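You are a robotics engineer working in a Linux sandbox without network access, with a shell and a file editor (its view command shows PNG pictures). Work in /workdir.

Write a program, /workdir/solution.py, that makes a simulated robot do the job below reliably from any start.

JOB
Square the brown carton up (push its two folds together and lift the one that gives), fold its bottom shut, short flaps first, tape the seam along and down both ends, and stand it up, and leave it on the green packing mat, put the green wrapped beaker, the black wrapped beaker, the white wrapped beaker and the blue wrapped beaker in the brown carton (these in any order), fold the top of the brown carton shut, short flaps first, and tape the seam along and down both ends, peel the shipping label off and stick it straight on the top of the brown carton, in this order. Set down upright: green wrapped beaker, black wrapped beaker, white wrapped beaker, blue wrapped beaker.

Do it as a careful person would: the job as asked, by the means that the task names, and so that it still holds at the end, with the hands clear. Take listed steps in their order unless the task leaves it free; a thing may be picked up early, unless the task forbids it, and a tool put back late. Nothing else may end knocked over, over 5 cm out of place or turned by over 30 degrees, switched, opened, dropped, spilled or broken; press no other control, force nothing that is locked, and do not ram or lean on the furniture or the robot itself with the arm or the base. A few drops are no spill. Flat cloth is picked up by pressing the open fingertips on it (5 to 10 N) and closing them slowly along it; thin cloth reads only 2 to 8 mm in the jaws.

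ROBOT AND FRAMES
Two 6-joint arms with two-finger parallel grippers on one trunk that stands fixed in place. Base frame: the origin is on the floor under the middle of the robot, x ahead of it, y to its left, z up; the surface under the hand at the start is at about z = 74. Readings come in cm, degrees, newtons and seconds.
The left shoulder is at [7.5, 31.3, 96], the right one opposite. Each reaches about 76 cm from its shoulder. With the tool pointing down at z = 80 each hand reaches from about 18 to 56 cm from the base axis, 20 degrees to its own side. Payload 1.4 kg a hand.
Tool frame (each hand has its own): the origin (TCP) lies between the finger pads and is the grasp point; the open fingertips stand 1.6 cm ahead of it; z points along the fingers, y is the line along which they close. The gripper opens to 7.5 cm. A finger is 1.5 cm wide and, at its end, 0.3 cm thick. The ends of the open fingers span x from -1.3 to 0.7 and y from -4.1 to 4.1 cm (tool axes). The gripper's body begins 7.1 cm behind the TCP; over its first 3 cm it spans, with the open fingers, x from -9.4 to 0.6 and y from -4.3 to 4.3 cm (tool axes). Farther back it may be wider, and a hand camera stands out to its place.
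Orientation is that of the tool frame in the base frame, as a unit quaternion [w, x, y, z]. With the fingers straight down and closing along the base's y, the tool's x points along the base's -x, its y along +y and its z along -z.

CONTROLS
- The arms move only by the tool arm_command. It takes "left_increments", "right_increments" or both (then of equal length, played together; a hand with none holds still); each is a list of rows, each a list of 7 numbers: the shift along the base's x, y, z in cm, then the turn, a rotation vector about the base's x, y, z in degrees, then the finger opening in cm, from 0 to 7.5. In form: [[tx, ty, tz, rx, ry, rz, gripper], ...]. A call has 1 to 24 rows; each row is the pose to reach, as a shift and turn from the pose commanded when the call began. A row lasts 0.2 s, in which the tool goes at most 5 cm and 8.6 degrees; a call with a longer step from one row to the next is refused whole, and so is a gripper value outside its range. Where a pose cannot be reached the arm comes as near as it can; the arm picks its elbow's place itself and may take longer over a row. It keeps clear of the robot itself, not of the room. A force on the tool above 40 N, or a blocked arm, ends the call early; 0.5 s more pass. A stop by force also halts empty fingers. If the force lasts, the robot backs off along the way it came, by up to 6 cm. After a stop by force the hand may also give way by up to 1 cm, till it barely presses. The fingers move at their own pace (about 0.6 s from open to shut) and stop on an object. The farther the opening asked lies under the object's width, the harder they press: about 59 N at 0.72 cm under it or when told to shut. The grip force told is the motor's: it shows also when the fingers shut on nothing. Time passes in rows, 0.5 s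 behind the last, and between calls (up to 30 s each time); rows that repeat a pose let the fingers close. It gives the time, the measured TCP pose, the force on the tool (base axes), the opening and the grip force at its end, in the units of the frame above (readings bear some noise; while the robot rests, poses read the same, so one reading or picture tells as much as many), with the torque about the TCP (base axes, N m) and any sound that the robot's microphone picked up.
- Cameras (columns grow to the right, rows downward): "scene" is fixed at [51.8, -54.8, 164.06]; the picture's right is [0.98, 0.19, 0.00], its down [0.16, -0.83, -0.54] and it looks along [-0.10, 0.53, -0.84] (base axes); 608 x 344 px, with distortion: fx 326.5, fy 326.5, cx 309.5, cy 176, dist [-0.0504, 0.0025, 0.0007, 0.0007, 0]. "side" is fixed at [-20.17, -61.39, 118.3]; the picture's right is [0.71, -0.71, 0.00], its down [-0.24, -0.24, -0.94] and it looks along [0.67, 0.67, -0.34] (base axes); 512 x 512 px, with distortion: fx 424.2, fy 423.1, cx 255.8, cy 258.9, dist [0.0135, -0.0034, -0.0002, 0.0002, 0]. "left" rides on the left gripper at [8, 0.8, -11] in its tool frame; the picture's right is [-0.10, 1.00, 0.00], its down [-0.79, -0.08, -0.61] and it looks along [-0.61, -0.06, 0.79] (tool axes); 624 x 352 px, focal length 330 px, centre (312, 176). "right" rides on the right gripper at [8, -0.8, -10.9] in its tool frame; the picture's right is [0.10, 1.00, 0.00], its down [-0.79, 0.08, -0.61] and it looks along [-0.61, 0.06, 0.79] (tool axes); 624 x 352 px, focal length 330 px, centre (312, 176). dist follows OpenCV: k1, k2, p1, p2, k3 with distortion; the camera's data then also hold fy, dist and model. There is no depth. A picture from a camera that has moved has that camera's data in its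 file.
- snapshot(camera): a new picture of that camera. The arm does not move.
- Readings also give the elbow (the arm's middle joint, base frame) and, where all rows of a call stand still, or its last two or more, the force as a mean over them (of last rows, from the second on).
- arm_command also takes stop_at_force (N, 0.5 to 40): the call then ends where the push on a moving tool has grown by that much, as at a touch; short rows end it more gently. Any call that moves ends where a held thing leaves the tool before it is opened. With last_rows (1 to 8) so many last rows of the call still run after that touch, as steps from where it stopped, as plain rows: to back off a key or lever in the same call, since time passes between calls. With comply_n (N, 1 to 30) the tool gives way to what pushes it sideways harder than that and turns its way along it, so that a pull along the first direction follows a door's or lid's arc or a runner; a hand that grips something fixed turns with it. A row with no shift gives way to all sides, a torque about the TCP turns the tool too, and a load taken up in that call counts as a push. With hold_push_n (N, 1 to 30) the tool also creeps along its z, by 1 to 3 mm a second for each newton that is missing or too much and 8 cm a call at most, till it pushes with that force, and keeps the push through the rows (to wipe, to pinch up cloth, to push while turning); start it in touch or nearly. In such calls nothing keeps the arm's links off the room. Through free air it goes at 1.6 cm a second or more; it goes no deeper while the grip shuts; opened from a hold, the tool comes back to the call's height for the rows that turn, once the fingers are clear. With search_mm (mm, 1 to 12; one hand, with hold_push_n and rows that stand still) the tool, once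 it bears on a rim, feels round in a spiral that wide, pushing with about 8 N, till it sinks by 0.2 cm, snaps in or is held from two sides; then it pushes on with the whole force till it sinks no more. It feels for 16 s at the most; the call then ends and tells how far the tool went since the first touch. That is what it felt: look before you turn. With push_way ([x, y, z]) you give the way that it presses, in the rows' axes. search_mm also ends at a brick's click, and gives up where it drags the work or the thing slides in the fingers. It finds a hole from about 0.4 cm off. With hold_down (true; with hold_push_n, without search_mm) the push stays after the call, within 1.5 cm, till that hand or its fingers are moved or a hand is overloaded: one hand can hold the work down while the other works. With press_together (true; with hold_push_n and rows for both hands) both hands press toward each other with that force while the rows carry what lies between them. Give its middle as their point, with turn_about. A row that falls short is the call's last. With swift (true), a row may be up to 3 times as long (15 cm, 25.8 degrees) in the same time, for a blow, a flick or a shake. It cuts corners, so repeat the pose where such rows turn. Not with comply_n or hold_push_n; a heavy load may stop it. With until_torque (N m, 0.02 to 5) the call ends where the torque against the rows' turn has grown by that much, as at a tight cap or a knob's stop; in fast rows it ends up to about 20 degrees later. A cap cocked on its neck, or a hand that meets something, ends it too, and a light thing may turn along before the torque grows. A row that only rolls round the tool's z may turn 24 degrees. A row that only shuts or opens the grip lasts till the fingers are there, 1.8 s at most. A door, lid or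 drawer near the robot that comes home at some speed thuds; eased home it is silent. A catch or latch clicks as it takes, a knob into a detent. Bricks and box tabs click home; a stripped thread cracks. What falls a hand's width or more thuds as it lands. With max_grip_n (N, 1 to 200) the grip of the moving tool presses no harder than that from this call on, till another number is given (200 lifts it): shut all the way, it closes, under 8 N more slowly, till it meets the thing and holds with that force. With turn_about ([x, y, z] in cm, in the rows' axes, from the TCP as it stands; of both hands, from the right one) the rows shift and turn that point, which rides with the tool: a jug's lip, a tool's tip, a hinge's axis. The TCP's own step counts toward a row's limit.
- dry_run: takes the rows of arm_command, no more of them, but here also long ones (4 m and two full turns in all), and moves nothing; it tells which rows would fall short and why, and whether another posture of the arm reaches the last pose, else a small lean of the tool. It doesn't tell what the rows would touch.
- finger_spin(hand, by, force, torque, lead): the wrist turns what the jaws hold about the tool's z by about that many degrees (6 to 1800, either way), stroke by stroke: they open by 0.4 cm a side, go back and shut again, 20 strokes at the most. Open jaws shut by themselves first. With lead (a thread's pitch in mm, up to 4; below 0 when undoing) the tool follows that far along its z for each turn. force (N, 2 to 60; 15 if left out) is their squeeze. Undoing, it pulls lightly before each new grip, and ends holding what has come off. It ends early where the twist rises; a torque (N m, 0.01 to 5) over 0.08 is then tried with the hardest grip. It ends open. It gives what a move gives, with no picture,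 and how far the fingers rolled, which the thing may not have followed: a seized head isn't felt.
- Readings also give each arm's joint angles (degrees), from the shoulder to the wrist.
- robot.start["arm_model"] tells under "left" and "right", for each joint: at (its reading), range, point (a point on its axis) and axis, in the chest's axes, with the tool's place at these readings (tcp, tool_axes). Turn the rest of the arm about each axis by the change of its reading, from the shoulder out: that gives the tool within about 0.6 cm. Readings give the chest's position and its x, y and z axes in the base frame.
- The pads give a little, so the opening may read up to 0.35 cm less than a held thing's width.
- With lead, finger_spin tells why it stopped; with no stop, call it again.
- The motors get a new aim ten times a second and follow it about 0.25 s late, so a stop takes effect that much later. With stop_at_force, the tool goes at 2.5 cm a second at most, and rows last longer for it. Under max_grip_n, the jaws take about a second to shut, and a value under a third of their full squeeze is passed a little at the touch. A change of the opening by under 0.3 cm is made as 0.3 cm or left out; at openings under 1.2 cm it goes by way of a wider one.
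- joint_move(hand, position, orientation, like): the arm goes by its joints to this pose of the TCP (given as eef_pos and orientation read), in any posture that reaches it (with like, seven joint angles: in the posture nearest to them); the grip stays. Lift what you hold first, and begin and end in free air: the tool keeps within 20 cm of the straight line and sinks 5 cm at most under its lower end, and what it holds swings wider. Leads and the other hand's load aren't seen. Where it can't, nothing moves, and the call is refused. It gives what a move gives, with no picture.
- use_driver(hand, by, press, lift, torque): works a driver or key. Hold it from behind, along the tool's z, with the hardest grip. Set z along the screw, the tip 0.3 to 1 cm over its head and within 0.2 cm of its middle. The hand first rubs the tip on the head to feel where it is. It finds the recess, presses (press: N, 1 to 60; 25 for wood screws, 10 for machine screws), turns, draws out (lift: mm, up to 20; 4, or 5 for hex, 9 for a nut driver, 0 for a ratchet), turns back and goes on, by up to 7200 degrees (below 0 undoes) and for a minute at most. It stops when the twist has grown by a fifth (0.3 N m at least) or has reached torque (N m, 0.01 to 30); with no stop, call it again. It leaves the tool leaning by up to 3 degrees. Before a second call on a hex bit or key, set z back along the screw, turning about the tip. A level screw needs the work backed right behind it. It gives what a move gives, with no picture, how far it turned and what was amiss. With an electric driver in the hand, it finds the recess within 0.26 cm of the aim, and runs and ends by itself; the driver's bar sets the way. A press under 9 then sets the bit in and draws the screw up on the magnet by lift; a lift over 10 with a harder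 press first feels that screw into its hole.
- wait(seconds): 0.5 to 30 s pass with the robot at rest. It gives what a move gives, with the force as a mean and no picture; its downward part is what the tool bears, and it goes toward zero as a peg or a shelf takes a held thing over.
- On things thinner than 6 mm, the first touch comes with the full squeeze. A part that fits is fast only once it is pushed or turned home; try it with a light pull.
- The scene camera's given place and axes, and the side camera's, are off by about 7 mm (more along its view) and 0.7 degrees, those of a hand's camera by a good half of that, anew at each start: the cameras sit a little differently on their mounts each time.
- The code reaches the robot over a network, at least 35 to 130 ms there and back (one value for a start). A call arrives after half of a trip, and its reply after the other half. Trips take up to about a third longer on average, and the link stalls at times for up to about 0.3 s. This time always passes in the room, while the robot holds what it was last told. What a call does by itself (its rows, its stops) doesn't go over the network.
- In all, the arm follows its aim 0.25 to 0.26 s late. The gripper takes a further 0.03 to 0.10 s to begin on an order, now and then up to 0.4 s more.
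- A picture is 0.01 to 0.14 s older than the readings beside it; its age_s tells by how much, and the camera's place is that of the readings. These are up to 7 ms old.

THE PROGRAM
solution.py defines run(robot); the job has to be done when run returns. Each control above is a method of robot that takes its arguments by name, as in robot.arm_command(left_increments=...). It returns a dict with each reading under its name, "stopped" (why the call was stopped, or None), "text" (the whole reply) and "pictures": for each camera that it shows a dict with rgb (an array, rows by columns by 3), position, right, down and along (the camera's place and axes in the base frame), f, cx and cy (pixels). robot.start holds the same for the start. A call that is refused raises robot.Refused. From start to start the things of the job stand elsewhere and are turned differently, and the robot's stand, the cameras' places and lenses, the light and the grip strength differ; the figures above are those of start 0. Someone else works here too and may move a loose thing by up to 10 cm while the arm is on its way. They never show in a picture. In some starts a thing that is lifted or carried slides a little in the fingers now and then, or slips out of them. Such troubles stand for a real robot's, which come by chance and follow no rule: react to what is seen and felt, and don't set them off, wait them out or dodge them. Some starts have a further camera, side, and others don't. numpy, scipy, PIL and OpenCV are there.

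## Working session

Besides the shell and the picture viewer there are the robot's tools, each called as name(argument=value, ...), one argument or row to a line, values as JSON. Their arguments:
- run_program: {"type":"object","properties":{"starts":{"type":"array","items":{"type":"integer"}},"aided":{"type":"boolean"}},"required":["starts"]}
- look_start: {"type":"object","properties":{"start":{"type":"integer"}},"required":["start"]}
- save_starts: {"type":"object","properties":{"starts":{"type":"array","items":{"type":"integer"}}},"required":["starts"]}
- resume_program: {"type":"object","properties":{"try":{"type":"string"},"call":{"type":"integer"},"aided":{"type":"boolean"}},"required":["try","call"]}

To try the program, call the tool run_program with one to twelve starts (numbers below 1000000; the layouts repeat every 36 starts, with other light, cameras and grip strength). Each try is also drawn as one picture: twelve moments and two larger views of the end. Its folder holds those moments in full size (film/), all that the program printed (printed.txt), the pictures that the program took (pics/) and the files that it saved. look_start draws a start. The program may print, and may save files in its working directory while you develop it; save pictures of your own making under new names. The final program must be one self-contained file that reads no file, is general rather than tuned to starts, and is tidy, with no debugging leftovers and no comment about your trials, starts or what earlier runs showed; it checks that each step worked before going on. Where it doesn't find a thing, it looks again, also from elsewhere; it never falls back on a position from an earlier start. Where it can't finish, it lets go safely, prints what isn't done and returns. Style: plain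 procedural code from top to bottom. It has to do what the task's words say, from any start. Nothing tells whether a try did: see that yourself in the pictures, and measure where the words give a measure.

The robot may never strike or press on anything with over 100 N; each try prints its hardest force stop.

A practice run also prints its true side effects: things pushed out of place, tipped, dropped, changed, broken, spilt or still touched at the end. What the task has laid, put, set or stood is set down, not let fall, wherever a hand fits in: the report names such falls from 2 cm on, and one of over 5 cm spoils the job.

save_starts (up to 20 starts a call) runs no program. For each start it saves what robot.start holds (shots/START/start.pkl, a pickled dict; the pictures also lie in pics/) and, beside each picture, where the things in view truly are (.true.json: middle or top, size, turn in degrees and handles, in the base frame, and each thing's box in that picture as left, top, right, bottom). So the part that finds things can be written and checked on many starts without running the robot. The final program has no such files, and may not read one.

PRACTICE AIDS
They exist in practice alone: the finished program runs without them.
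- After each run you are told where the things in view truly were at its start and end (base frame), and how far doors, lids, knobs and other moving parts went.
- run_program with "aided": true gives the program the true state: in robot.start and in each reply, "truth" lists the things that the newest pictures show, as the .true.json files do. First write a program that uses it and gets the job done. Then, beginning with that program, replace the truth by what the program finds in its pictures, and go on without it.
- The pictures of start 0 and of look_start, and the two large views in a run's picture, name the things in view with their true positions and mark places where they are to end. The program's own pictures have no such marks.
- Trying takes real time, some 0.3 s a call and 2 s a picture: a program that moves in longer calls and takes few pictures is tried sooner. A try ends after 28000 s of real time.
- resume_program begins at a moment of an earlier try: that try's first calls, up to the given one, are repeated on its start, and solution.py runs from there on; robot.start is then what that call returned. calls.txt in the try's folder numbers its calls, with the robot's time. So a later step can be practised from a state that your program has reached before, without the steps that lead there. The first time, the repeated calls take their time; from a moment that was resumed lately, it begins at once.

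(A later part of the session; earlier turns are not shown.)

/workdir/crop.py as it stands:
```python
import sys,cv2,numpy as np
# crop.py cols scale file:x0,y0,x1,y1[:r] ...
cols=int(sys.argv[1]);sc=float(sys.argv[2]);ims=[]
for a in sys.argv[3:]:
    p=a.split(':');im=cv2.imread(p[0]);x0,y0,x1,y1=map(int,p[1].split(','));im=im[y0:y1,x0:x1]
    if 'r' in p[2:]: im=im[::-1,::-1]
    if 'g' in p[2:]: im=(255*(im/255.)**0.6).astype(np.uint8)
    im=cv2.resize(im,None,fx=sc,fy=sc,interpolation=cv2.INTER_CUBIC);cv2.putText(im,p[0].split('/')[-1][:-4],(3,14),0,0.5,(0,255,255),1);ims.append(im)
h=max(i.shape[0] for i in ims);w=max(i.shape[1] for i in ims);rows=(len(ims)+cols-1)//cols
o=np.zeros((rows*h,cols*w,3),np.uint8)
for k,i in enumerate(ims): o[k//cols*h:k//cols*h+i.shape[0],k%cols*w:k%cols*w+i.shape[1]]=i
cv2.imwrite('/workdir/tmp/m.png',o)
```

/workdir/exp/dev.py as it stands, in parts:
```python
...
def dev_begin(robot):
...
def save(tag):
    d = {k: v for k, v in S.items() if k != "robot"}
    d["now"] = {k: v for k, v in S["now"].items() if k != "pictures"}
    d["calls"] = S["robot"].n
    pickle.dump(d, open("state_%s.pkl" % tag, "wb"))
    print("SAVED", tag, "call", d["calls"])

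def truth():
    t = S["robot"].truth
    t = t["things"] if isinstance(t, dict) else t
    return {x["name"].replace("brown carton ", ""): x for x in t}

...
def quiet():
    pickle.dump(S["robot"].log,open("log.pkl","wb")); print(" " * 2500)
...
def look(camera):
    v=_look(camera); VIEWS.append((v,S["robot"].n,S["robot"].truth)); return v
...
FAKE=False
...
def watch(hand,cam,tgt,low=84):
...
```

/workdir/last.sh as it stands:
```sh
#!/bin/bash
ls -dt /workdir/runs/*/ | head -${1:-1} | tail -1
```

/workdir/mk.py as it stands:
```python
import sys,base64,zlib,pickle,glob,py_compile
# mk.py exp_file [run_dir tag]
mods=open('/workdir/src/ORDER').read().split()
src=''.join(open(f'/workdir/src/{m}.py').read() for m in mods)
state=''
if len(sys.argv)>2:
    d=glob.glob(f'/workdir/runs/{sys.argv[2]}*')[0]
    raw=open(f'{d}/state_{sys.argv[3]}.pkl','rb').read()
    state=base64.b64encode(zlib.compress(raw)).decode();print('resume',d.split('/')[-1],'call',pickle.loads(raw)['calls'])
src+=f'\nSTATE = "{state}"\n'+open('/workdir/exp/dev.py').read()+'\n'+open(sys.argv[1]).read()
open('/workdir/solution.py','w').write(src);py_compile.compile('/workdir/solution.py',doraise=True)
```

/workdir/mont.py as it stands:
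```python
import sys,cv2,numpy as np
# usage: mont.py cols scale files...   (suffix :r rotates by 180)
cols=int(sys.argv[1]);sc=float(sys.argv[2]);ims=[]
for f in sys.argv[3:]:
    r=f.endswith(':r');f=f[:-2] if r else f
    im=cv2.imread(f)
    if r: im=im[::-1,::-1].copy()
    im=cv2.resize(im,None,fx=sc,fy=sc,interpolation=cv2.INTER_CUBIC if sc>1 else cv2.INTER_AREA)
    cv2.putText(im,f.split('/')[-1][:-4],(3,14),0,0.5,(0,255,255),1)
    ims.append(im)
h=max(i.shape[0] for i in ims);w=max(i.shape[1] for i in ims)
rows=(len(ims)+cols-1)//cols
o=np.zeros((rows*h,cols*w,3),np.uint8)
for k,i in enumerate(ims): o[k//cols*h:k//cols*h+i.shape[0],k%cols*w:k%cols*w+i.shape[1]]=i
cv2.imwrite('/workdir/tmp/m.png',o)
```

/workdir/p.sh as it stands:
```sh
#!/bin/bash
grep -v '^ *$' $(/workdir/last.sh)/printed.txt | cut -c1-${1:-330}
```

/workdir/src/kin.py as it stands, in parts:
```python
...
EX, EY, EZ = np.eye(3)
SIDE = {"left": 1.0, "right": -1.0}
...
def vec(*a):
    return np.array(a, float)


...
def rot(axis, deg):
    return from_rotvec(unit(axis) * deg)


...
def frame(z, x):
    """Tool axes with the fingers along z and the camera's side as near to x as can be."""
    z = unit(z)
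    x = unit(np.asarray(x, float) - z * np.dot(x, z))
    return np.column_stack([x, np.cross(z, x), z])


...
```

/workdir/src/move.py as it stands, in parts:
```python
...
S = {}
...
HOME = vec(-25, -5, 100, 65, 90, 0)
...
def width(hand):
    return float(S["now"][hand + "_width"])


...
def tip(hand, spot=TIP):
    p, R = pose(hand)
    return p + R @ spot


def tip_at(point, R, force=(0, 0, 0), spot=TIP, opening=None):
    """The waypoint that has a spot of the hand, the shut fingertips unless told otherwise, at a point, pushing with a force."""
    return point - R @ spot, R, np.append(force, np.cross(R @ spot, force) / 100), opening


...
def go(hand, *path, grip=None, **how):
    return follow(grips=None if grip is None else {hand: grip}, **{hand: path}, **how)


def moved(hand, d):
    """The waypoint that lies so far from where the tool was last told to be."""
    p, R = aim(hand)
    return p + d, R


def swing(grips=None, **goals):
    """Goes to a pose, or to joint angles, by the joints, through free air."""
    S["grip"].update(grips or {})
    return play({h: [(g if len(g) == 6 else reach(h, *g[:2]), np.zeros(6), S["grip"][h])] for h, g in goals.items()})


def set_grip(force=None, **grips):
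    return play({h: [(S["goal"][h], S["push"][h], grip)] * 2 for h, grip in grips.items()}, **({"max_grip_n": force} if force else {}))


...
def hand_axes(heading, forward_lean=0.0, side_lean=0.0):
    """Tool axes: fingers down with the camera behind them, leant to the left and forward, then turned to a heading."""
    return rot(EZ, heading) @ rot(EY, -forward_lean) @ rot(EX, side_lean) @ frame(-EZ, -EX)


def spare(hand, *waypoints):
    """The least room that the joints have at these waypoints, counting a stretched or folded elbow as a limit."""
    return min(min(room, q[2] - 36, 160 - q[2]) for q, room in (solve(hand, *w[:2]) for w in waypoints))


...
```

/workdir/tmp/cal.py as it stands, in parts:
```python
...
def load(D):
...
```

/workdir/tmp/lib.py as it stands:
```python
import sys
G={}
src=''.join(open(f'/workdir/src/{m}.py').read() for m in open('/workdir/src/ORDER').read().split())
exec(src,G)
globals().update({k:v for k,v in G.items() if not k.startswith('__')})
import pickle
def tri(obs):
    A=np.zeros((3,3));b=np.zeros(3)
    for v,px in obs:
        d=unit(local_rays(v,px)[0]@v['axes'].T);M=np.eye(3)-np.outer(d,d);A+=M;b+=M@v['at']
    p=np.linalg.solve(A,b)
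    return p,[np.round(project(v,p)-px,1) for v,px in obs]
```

View /workdir/tmp/m.png

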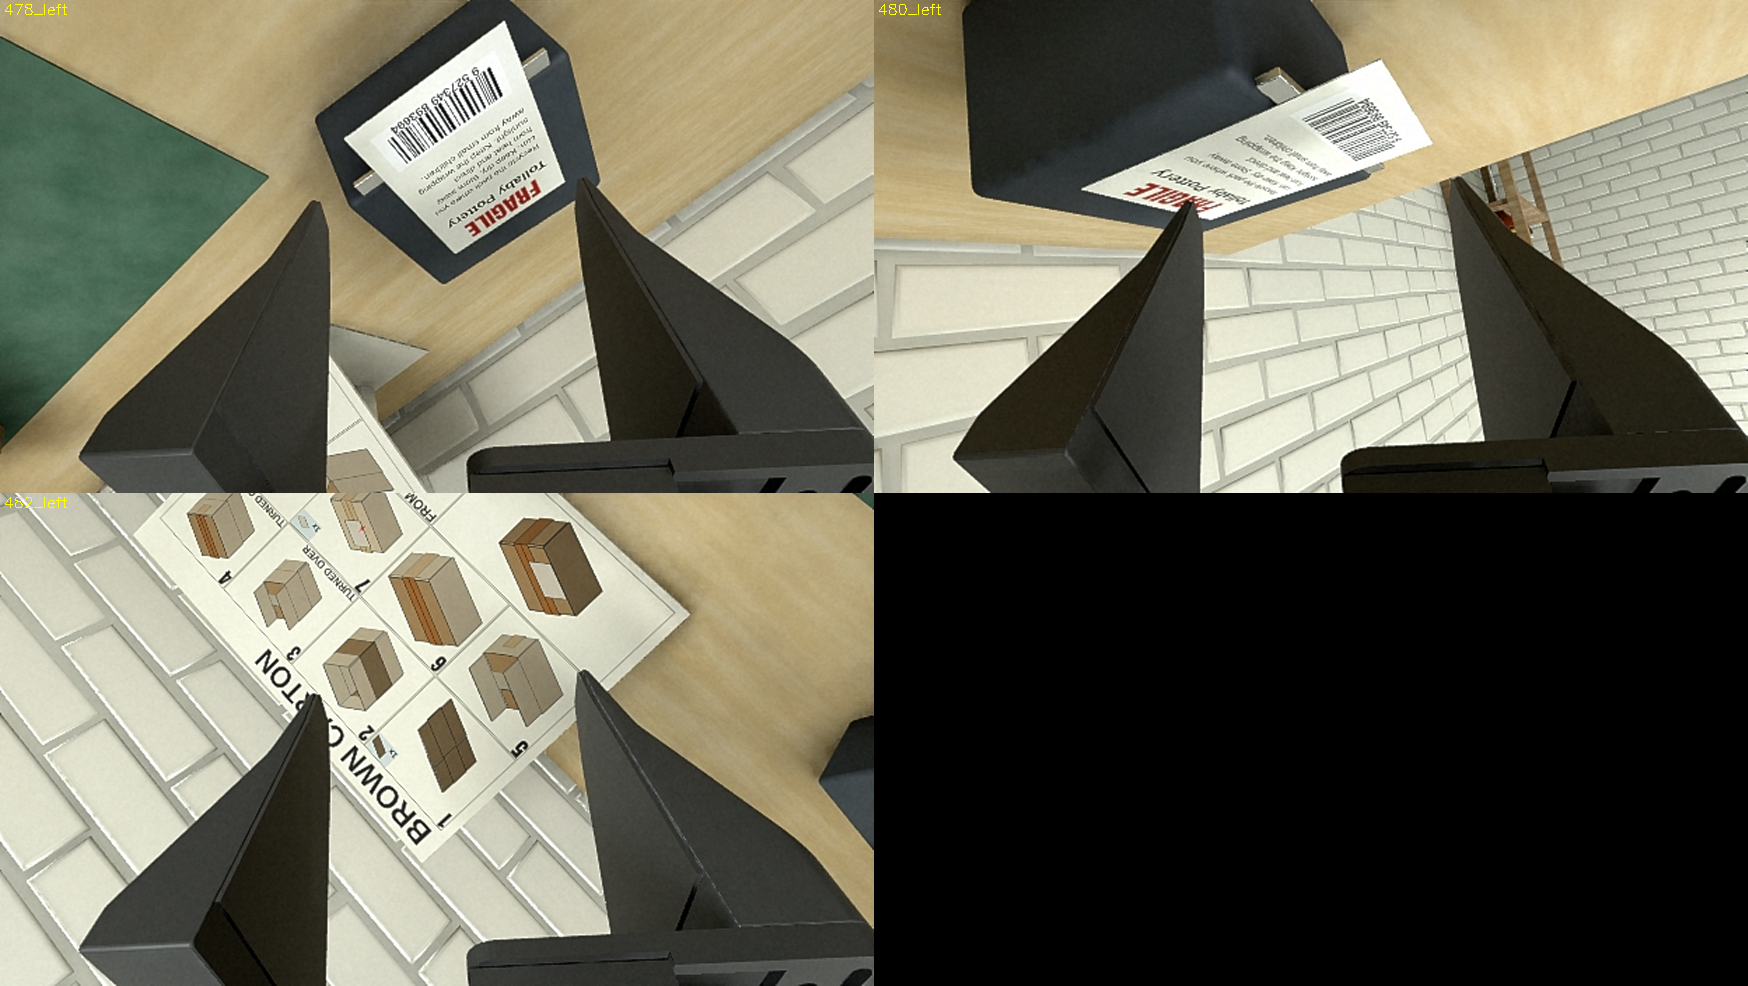

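```bash
cd /workdir; cat > src/label.py <<'E'


# ---------------------------------------------------------------- the label

LABEL_Z = 81.5
LABEL_HALF = vec(5.7, 3.8, 0)


def pinching(edge, way, tilt, roll, opening=0.0, depth=1.3):
    """The waypoint with one left fingertip over the label's end and one under it, pointing along a way and down by a tilt."""
    R = frame(way * np.cos(np.radians(tilt)) - EZ * np.sin(np.radians(tilt)), roll * np.cross(EZ, way))
    return tip_at(edge + depth * way, R, spot=vec(-0.3, 0, 1.6), opening=opening)
E
echo "kin const move see calib steps flaps tape beakers label" > src/ORDER
cat > tmp/t1.py <<'E'
exec(open('/workdir/tmp/lib.py').read())
S.update(pickle.load(open('/workdir/runs/074_start1/state_taped.pkl','rb')))
for h in SIDE: S['offset'][h]*=0; S['shift'][h]*=0
L=pickle.load(open('/workdir/tmp/layouts.pkl','rb'))
for i,l in enumerate(L):
    x=l['shipping label']; way=rot(EZ,x['yaw']+90)@EX; edge=vec(*x['centre'])-5.7*way
    o=[]
    for roll in(1,-1):
        o.append([t for t in range(10,70,5) if spare('left',pinching(edge,way,t,roll),pinching(edge-3*way+EZ*3,way,t,roll))>7])
    print(i,[(a[0],a[-1]) if a else None for a in o],end=' ')
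print()
for c in (vec(43,-8,84.8),vec(46,-18,84.8),vec(40,-8,84.8)):
  way=-rot(EZ,45)@EY; edge=c-5.7*way+3*rot(EZ,45)@EX
  print([[t for t in range(10,70,5) if spare('left',pinching(edge,way,t,roll))>7] for roll in (1,-1)])
E
python3 tmp/t1.py
```

```text
0 [(20, 65), (35, 65)] 1 [(20, 65), (15, 65)] 2 [(10, 65), (10, 20)] 3 [(10, 60), (10, 25)] 4 [(10, 25), None] 5 [(10, 40), (10, 15)] 6 [(10, 65), (10, 10)] 7 [(10, 65), (15, 65)] 8 [(20, 65), (20, 65)] 9 [(15, 65), (20, 65)] 10 [(10, 60), (10, 60)] 11 [(15, 65), (10, 65)] 12 [(15, 65), (20, 65)] 13 [(10, 65), (10, 40)] 14 [(20, 65), (15, 65)] 15 [(45, 65), (50, 65)] 16 [(10, 65), (10, 40)] 17 [(20, 65), (20, 65)] 18 [(45, 65), (20, 65)] 19 [(20, 65), (20, 65)] 20 [(15, 65), (30, 65)] 21 [(10, 65), (15, 15)] 22 [(15, 65), (20, 65)] 23 [(15, 65), (20, 65)] 24 [(10, 65), (10, 15)] 25 [(10, 65), None] 26 [(15, 65), None] 27 [(45, 65), (50, 65)] 28 [(15, 65), (15, 65)] 29 [(20, 65), (35, 65)] 30 [(10, 65), None] 31 [(15, 65), (10, 65)] 32 [(10, 65), (10, 65)] 33 [(10, 65), (10, 65)] 34 [(15, 65), (20, 65)] 35 [(10, 65), None] 
[[15, 20, 25, 30, 35, 40, 45, 50, 55, 60, 65], [15, 20, 25, 30, 35, 40, 45, 50, 55, 60, 65]]
[[10, 15, 20, 25, 30, 35, 40, 45, 50, 55, 60, 65], [10, 15, 20, 25, 30, 35, 40, 45, 50, 55, 60, 65]]
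[[20, 25, 30, 35, 40, 45, 50, 55, 60, 65], [20, 25, 30, 35, 40, 45, 50, 55, 60, 65]]
```

```bash
cd /workdir; cat > exp/e29.py <<'E'
def lab(tag):
    if FAKE: return
    look("left"); x=truth().get("shipping label"); f=truth().get("label feeder")
    print(tag,x and (x["centre"],x["yaw"],x["tilt"],x["foot_top_z"]),f and f["centre"],"tip",tip("left",vec(-0.3,0,1.6)),"F",np.array(S["now"]["left_ft_force"]),"w",width("left"))
def run(robot):
    dev_begin(robot)
    way=rot(EZ,-9)@EX; edge=vec(60.2,26.6,81.5)-5.7*way; tilt=28
    def w(a,z,o,t=tilt): return pinching(edge+a*way+z*EZ,way,t,1,o)
    swing(left=w(-6,10,3),grips={"left":3})
    watch("right",vec(50,2,90),edge+2*way,84)
    go("left",w(-4,1.5,3),w(-2.5,0,3),w(0,0,3),step=1); lab("at"); look("right")
    set_grip(20,left=0); lab("shut"); look("right"); save("pinched")
    for a,z in ((0,1),(0,2.5),(0.5,5),(0.5,8),(0,12)):
        go("left",w(a,z,0),step=0.7); lab("up%.1f"%z); look("right")
    save("peeled")
    quiet()
E
python3 mk.py exp/e29.py 074 taped && python3 fake.py
```

```text
resume 074_start1 call 418
fake ok
```

resume_program(
  try="074_start1",
  call=418,
  aided=true,
)

```text
start 1: the program ran to its end; ended at 1079 s after 23 calls; force stops 0; side effects: pc label is still touched; picture: runs/076_start1/film.png
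truly, at the start (base frame, cm): brown carton middle [45.6, -1.2, 74.4], turned -87.0 degrees; green packing mat top [42.5, -5.0, 74.2], turned -90.0 degrees; green wrapped beaker middle [39.5, 22.9, 77.6], turned 113.0 degrees; brown carton inside top [41.1, -1.4, 82.0], turned -87.0 degrees; black wrapped beaker middle [30.7, 34.4, 77.6], turned -84.0 degrees; white wrapped beaker middle [49.7, 40.9, 77.6], turned -169.0 degrees; blue wrapped beaker middle [38.9, 33.4, 77.6], turned 131.0 degrees; shipping label middle [60.2, 26.6, 81.5], turned -99.0 degrees; brown carton left bottom flap middle [37.0, 2.0, 75.0], turned to 0.0 degrees (shut 90.0, open 0.0); brown carton front bottom flap middle [36.7, -1.6, 74.4], turned to 0.0 degrees (shut 90.0, open 0.0); brown carton left wall middle [45.4, 2.3, 75.0], turned to 2.0 degrees (shut 90.0, open 0.0); brown carton back bottom flap middle [37.4, -16.5, 75.3], turned to 0.0 degrees (shut 90.0, open 0.0); brown carton back wall middle [46.3, -16.1, 75.3], turned to 178.0 degrees (shut 90.0, open 0.0); brown carton left top flap middle [53.9, 2.7, 75.0], turned to 0.0 degrees (shut 90.0, open 0.0); brown carton front top flap middle [54.5, -0.8, 74.4], turned to 0.0 degrees (shut 90.0, open 0.0); brown carton right wall middle [46.5, -19.7, 74.6], turned to 2.0 degrees (shut 90.0, open 0.0)
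truly, at the end (base frame, cm): brown carton middle [48.8, -5.2, 79.4], turned -47.0 degrees; shipping label middle [58.7, 26.8, 90.7], turned -99.0 degrees; label feeder middle [62.8, 26.2, 77.7], turned -99.0 degrees; brown carton front top flap middle [46.0, -7.8, 84.5], turned to 90.3 degrees (shut 90.0, open 0.0); brown carton left top flap middle [38.5, -5.1, 84.1], turned to 90.0 degrees (shut 90.0, open 0.0); brown carton left wall middle [35.8, -2.4, 79.4], turned to 87.5 degrees (shut 90.0, open 0.0); brown carton front bottom flap middle [46.0, -7.8, 74.4], turned to 90.0 degrees (shut 90.0, open 0.0); brown carton back top flap middle [40.7, -13.5, 84.5], turned to 90.3 degrees (shut 90.0, open 0.0); brown carton right top flap middle [48.2, -16.2, 84.1], turned to 90.0 degrees (shut 90.0, open 0.0); brown carton right wall middle [50.9, -18.9, 79.4], turned to 87.5 degrees (shut 90.0, open 0.0); brown carton back wall middle [37.9, -16.1, 79.4], turned to 92.5 degrees (shut 90.0, open 0.0); leaflet middle [78.7, -15.2, 87.3], turned -91.0 degrees
truly, parts that move: brown carton left bottom flap turns from 90 (shut) to 0 (open) degrees: 0 at the start, 0 to 0 on the way, 0 at the end; brown carton front bottom flap turns from 90 (shut) to 0 (open) degrees: 0 at the start, 0 to 90 on the way, 90 at the end; brown carton left wall turns from 90 (shut) to 0 (open) degrees: 2 at the start, 2 to 87.5 on the way, 87.5 at the end; brown carton back bottom flap turns from 90 (shut) to 0 (open) degrees: 0 at the start, 0 to 0 on the way, 0 at the end; brown carton back wall turns from 90 (shut) to 0 (open) degrees: 178 at the start, 92.5 to 178 on the way, 92.5 at the end; brown carton left top flap turns from 90 (shut) to 0 (open) degrees: 0 at the start, 0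 to 90 on the way, 90 at the end; brown carton front top flap turns from 90 (shut) to 0 (open) degrees: 0 at the start, 0 to 90.3 on the way, 90.3 at the end; brown carton right wall turns from 90 (shut) to 0 (open) degrees: 2 at the start, 2 to 87.5 on the way, 87.5 at the end
```

```bash
cd /workdir; ./p.sh 200; L=$(./last.sh); python3 mont.py 4 0.75 $(ls $L/pics/*.png | tail -14)
```

```text
at ([60.2, 26.6, 81.5], -99.0, 0, [81.4, 81.6]) [62.8, 26.2, 77.7] tip [55.98 27.22 81.67] F [-1.3  0.4  1.3] w 2.99
shut ([60.6, 26.6, 82.3], -99.0, 0, [81.5, 83.1]) [62.8, 26.2, 77.7] tip [56.36 27.15 82.28] F [-2.9  0.   2.6] w 0.02
SAVED pinched call 426
up1.0 ([60.1, 26.6, 82.4], -99.0, 2, [81.5, 83.4]) [62.8, 26.2, 77.7] tip [55.84 27.21 82.6 ] F [0.1 1.3 0.4] w 0.02
up2.5 ([59.8, 26.7, 83.0], -99.0, 15, [81.5, 84.6]) [62.8, 26.2, 77.7] tip [55.65 27.28 83.74] F [ 1.4 -1.1 -0.7] w 0.02
up5.0 ([59.9, 26.7, 84.3], -99.0, 31, [81.5, 87.1]) [62.8, 26.2, 77.7] tip [56.24 27.22 86.25] F [-0.7  0.5 -0.7] w 0.02
up8.0 ([59.3, 26.8, 86.6], -99.0, 41, [83.1, 90.0]) [62.8, 26.2, 77.7] tip [56.21 27.22 89.14] F [ 0.3 -0.6 -2.1] w 0.02
up12.0 ([58.7, 26.8, 90.7], -99.0, 41, [87.2, 94.1]) [62.8, 26.2, 77.7] tip [55.64 27.2  93.25] F [-0.1  0.2 -0.4] w 0.02
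SAVED peeled call 441
```

View /workdir/tmp/m.png

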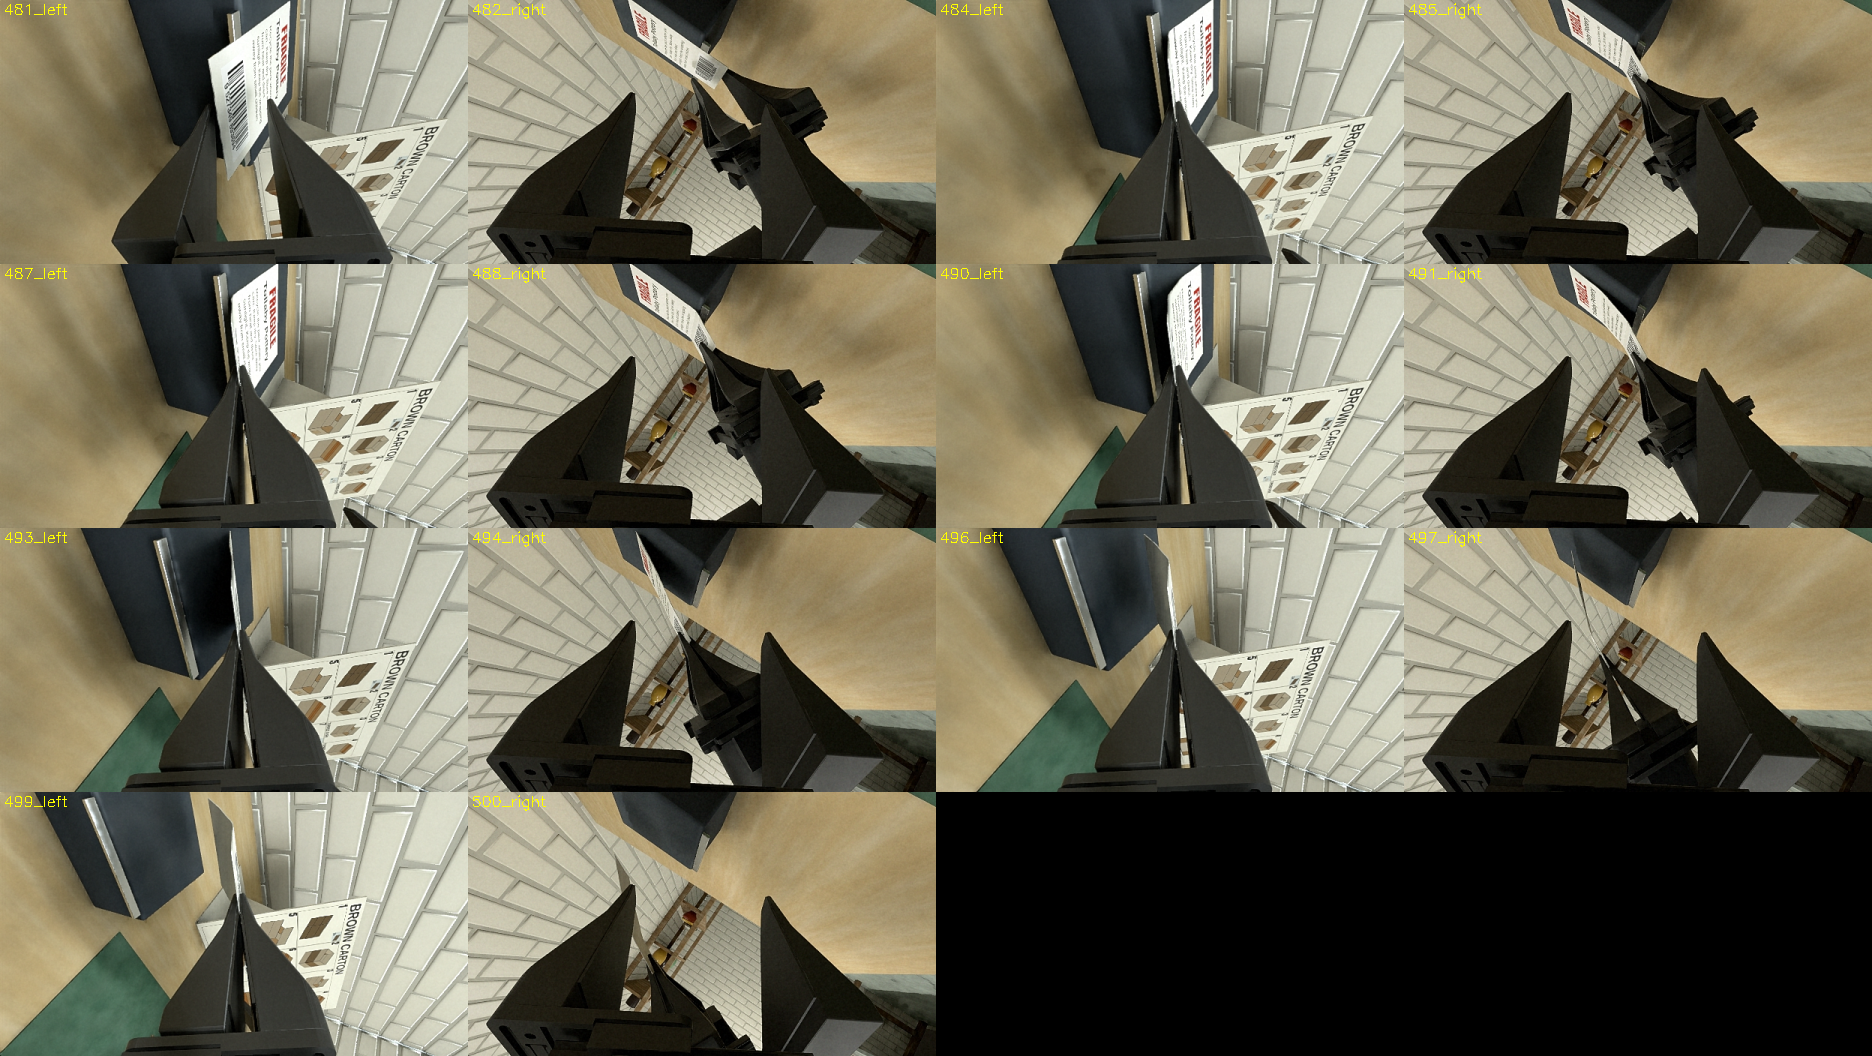

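```bash
cd /workdir; cat > exp/e30.py <<'E'
def lab(tag):
    if FAKE: return
    look("scene"); look("side"); x=truth().get("shipping label")
    d=x and vec(*x["centre"])-T0
    print(tag,x and ("u%.1f s%.1f"%(d@W0,d@np.cross(EZ,W0)),x["yaw"],x["tilt"],x["foot_top_z"]),"Fl",np.array(S["now"]["left_ft_force"]),"Fr",np.array(S["now"]["right_ft_force"]))
def run(robot):
    global T0,W0
    dev_begin(robot)
    h=43; top=vec(43.4,-10.6,84.72); way=-rot(EZ,h)@EY; side=rot(EZ,h)@EX; T0,W0=top,way
    mid=top+3*side
    def w(a,z,o=0,t=28): return pinching(mid+a*way+z*EZ,way,t,1,o,0)
    def r(a,s,z,f=0): return tip_at(mid+a*way+s*side+z*EZ,hand_axes(h-20,26,18),-f*EZ,opening=0)
    swing(right=HOME); go("left",moved("left",6*EZ)); swing(left=w(-2,13)); go("left",w(-2,8),rest=3); lab("over")
    go("left",w(-2,6),step=0.6); lab("touch")
    go("left",w(-3.4,3.5),step=0.6); lab("half")
    go("left",w(-4.2,1.0),step=0.6); lab("low"); save("low")
    swing(right=r(6,0,10),grips={"right":0}); go("right",r(4.5,0,1.5),r(4.5,0,0),r(4.5,0,0,6),step=1.5); lab("press")
    go("right",r(4.5,0,0),r(4.5,0,1),r(1,0,1),r(1,0,0),r(1,0,0,6),step=1); lab("press2")
    go("left",w(-4.2,1.5,1.5),step=0.6); lab("open")
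    go("left",w(-7,2,1.5),step=0.6); lab("out")
    go("left",w(-13,8,1.5)); go("right",r(1,0,0),r(1,0,6)); lab("free"); save("free")
    go("right",r(0,0,1),r(0,0,0),r(0,0,0,5),r(-5,0,0,5),r(-5,0,0),r(-5,0,6),step=1); lab("smoothed")
    swing(right=HOME,left=HOME); watch("left",top+vec(-12,14,14),top); look("left")
    quiet()
E
python3 mk.py exp/e30.py 076 peeled && python3 fake.py
```

```text
resume 076_start1 call 441
fake ok
```

resume_program(
  try="076_start1",
  call=441,
  aided=true,
)

```text
start 1: the program ran to its end; ended at 1130 s after 38 calls; force stops 0; side effects: none; picture: runs/077_start1/film.png
truly, at the start (base frame, cm): brown carton middle [45.6, -1.2, 74.4], turned -87.0 degrees; green packing mat top [42.5, -5.0, 74.2], turned -90.0 degrees; green wrapped beaker middle [39.5, 22.9, 77.6], turned 113.0 degrees; brown carton inside top [41.1, -1.4, 82.0], turned -87.0 degrees; black wrapped beaker middle [30.7, 34.4, 77.6], turned -84.0 degrees; white wrapped beaker middle [49.7, 40.9, 77.6], turned -169.0 degrees; blue wrapped beaker middle [38.9, 33.4, 77.6], turned 131.0 degrees; shipping label middle [60.2, 26.6, 81.5], turned -99.0 degrees; brown carton left bottom flap middle [37.0, 2.0, 75.0], turned to 0.0 degrees (shut 90.0, open 0.0); brown carton front bottom flap middle [36.7, -1.6, 74.4], turned to 0.0 degrees (shut 90.0, open 0.0); brown carton left wall middle [45.4, 2.3, 75.0], turned to 2.0 degrees (shut 90.0, open 0.0); brown carton back bottom flap middle [37.4, -16.5, 75.3], turned to 0.0 degrees (shut 90.0, open 0.0); brown carton back wall middle [46.3, -16.1, 75.3], turned to 178.0 degrees (shut 90.0, open 0.0); brown carton left top flap middle [53.9, 2.7, 75.0], turned to 0.0 degrees (shut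 90.0, open 0.0); brown carton front top flap middle [54.5, -0.8, 74.4], turned to 0.0 degrees (shut 90.0, open 0.0); brown carton right wall middle [46.5, -19.7, 74.6], turned to 2.0 degrees (shut 90.0, open 0.0)
truly, at the end (base frame, cm): brown carton middle [48.7, -5.1, 79.4], turned -47.0 degrees; shipping label middle [45.2, -8.2, 84.8], turned -137.0 degrees; brown carton left top flap middle [38.4, -5.1, 84.1], turned to 90.0 degrees (shut 90.0, open 0.0); brown carton front top flap middle [45.9, -7.7, 84.5], turned to 90.3 degrees (shut 90.0, open 0.0); brown carton back top flap middle [40.7, -13.4, 84.5], turned to 90.2 degrees (shut 90.0, open 0.0); brown carton left wall middle [35.7, -2.4, 79.4], turned to 87.5 degrees (shut 90.0, open 0.0); brown carton right top flap middle [48.2, -16.1, 84.1], turned to 90.0 degrees (shut 90.0, open 0.0); brown carton back wall middle [37.9, -16.0, 79.4], turned to 92.5 degrees (shut 90.0, open 0.0); brown carton front bottom flap middle [45.9, -7.7, 74.4], turned to 90.0 degrees (shut 90.0, open 0.0); brown carton right wall middle [50.9, -18.8, 79.4], turned to 87.5 degrees (shut 90.0, open 0.0); red tape gun middle [49.9, -42.1, 76.9], turned 5.0 degrees; label feeder middle [62.8, 26.2, 77.7], turned -99.0 degrees; leaflet middle [78.7, -15.2, 87.3], turned -91.0 degrees
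truly, parts that move: brown carton left bottom flap turns from 90 (shut) to 0 (open) degrees: 0 at the start, 0 to 0 on the way, 0 at the end; brown carton front bottom flap turns from 90 (shut) to 0 (open) degrees: 0 at the start, 0 to 90 on the way, 90 at the end; brown carton left wall turns from 90 (shut) to 0 (open) degrees: 2 at the start, 2 to 87.5 on the way, 87.5 at the end; brown carton back bottom flap turns from 90 (shut) to 0 (open) degrees: 0 at the start, 0 to 0 on the way, 0 at the end; brown carton back wall turns from 90 (shut) to 0 (open) degrees: 178 at the start, 92.5 to 178 on the way, 92.5 at the end; brown carton left top flap turns from 90 (shut) to 0 (open) degrees: 0 at the start, 0 to 90 on the way, 90 at the end; brown carton front top flap turns from 90 (shut) to 0 (open) degrees: 0 at the start, 0 to 90.3 on the way, 90.3 at the end; brown carton right wall turns from 90 (shut) to 0 (open) degrees: 2 at the start, 2 to 87.5 on the way, 87.5 at the end
```

```bash
cd /workdir; ./p.sh 200; L=$(./last.sh); python3 crop.py 4 2 $(for f in $(ls $L/pics/*side.png | tail -10); do echo $f:130,170,360,320; done) $(ls $L/pics/*left.png | tail -1):200,0,430,150
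```

```text
over ('u0.5 s2.8', -137.0, 41, [86.3, 93.3]) Fl [-0.4  0.6  0.8] Fr [0.5 0.  1.4]
touch ('u0.7 s2.9', -137.0, 39, [84.6, 91.3]) Fl [-0.1 -1.1  1.4] Fr [ 1.5 -0.2  0.2]
half ('u-0.0 s2.9', -137.0, 20, [84.6, 88.6]) Fl [ 0.5 -0.5  1.7] Fr [ 0.8 -0.4  0.6]
low ('u-0.3 s2.9', -137.0, 1, [84.6, 86.5]) Fl [ 1.  -1.3  0.8] Fr [ 1.4 -1.2  0.7]
SAVED low call 456
press ('u-0.3 s2.9', -137.0, 0, [84.6, 86.4]) Fl [ 2.3 -2.  -0.6] Fr [-1.5 -0.8  6.3]
press2 ('u-0.3 s2.9', -137.0, 0, [84.6, 86.4]) Fl [ 2.8 -1.8  0.2] Fr [ 0.  -1.4  8. ]
open ('u-0.5 s3.0', -137.0, 0, [84.7, 85.7]) Fl [ 1.2 -1.4 -0.4] Fr [-0.6 -0.7  7.2]
out ('u-0.5 s3.0', -137.0, 0, [84.7, 85.0]) Fl [ 0.4 -1.1 -0.3] Fr [-0.9 -1.   7.7]
free ('u-0.5 s3.0', -137.0, 0, [84.7, 84.9]) Fl [ 0.5 -1.4 -0.3] Fr [ 0.1 -0.3 -0.6]
SAVED free call 473
smoothed ('u-0.5 s3.0', -137.0, 0, [84.7, 84.9]) Fl [ 1.1 -0.5  0.4] Fr [-0.4  0.  -1.2]
```

View /workdir/tmp/m.png

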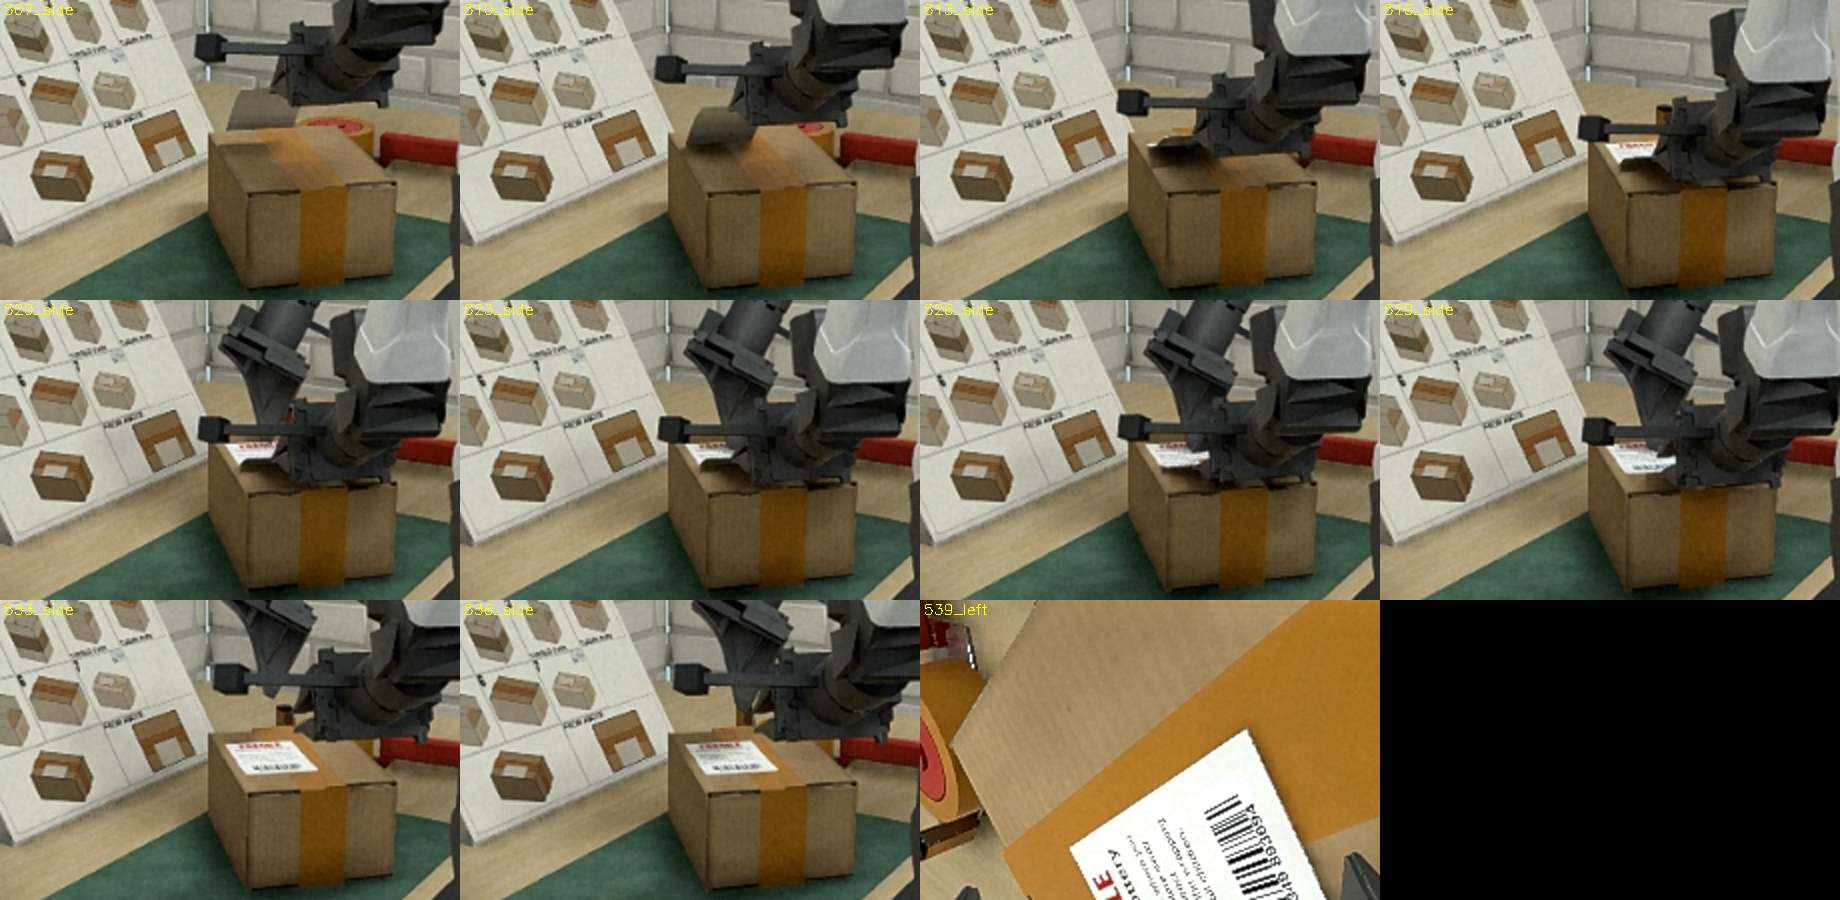

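```bash
cd /workdir; python3 - <<'E'
import pickle,numpy as np
L=pickle.load(open('/workdir/tmp/layouts.pkl','rb'))
names=set(n for l in L for n in l if not n.startswith('brown carton ')); print(names)
P=np.array([pickle.load(open(f'/workdir/shots/{i}/start.pkl','rb'))['pictures']['scene']['position'] for i in range(36)]); print(P.min(0),P.max(0))
for i,l in enumerate(L):
    m=np.array(l['green packing mat']['top'][:2]); c=l['brown carton']; y=np.radians(c['yaw']); f=np.array(c['centre'][:2])+7.5*np.array([np.cos(y),np.sin(y)])
    b=sorted([tuple(int(v) for v in (np.array(x['centre'][:2])-m).round()) for n,x in l.items() if 'beaker' in n],key=lambda p:p[1])
    print(i,*m,'flat',(f-m).round().astype(int),int(c['yaw']),*b)
E
grep -h "red tape gun middle" -r runs/*/calls.txt 2>/dev/null | head -2
```

```text
{'black wrapped beaker', 'label feeder', 'green packing mat', 'shipping label', 'brown carton', 'white wrapped beaker', 'blue wrapped beaker', 'green wrapped beaker'}
[-29.13 -86.83 137.73] [ 87.28 104.83 220.56]
0 42.5 -15.0 flat [ 1 -3] -103 (-10, 25) (2, 32) (-15, 40) (-6, 45)
1 42.5 -5.0 flat [ 3 -4] -87 (-3, 28) (-4, 38) (-12, 39) (7, 46)
2 42.5 -20.0 flat [4 3] 30 (-13, 25) (5, 28) (-11, 45) (-1, 50)
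3 47.5 -15.0 flat [ 0 -7] -115 (-7, 28) (10, 36) (-3, 38) (2, 47)
4 52.5 -20.0 flat [ 2 -4] -94 (-15, 24) (-5, 28) (4, 32) (-10, 44)
5 52.5 -15.0 flat [-2 -1] -84 (-7, 25) (1, 39) (-8, 40) (-8, 48)
6 47.5 -10.0 flat [ 3 -1] -106 (-16, 10) (-10, 29) (-11, 37) (-13, 45)
7 47.5 -5.0 flat [ 3 -5] -66 (-6, 29) (3, 36) (-8, 39) (6, 46)
8 47.5 -15.0 flat [ 6 -5] -42 (-15, 25) (-3, 32) (-12, 35) (-12, 44)
9 42.5 -10.0 flat [-2 -7] -110 (7, 29) (-7, 33) (1, 38) (-4, 49)
10 52.5 -20.0 flat [-5 -7] -84 (-13, 32) (-2, 34) (-17, 42) (-2, 44)
11 52.5 -25.0 flat [-1 -6] -91 (17, 22) (-6, 34) (-12, 44) (4, 47)
12 42.5 -20.0 flat [ 6 -3] -17 (14, 23) (-5, 24) (-11, 35) (-1, 35)
13 47.5 -15.0 flat [-3 -5] -79 (-12, 31) (4, 35) (12, 44) (-3, 50)
14 42.5 -10.0 flat [-1 -4] -77 (0, 26) (-10, 30) (2, 34) (-14, 48)
15 37.5 -15.0 flat [-3 -9] -76 (-15, 26) (-6, 31) (-1, 43) (-13, 47)
16 52.5 -20.0 flat [-6 -8] -86 (-13, 28) (3, 28) (2, 38) (-8, 46)
17 42.5 -5.0 flat [-3 -6] -82 (-1, 26) (7, 31) (-10, 32) (-5, 44)
18 37.5 -10.0 flat [ 0 -6] -96 (18, 15) (-10, 30) (-1, 31) (0, 41)
19 42.5 -20.0 flat [ 4 -4] -101 (-12, 31) (2, 33) (-10, 41) (6, 47)
20 42.5 -25.0 flat [ 3 -3] -68 (-1, 27) (-11, 30) (-13, 40) (-3, 42)Traceback (most recent call last):
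  File "<stdin>", line 6, in <module>
KeyError: 'brown carton'
```

```bash
cd /workdir; python3 mont.py 4 0.75 $(for i in 2 4 6 9 11 15 18 21 25 28 31 35; do ls shots/$i/pics/*scene.png; done)
```

```text
(no output)
```

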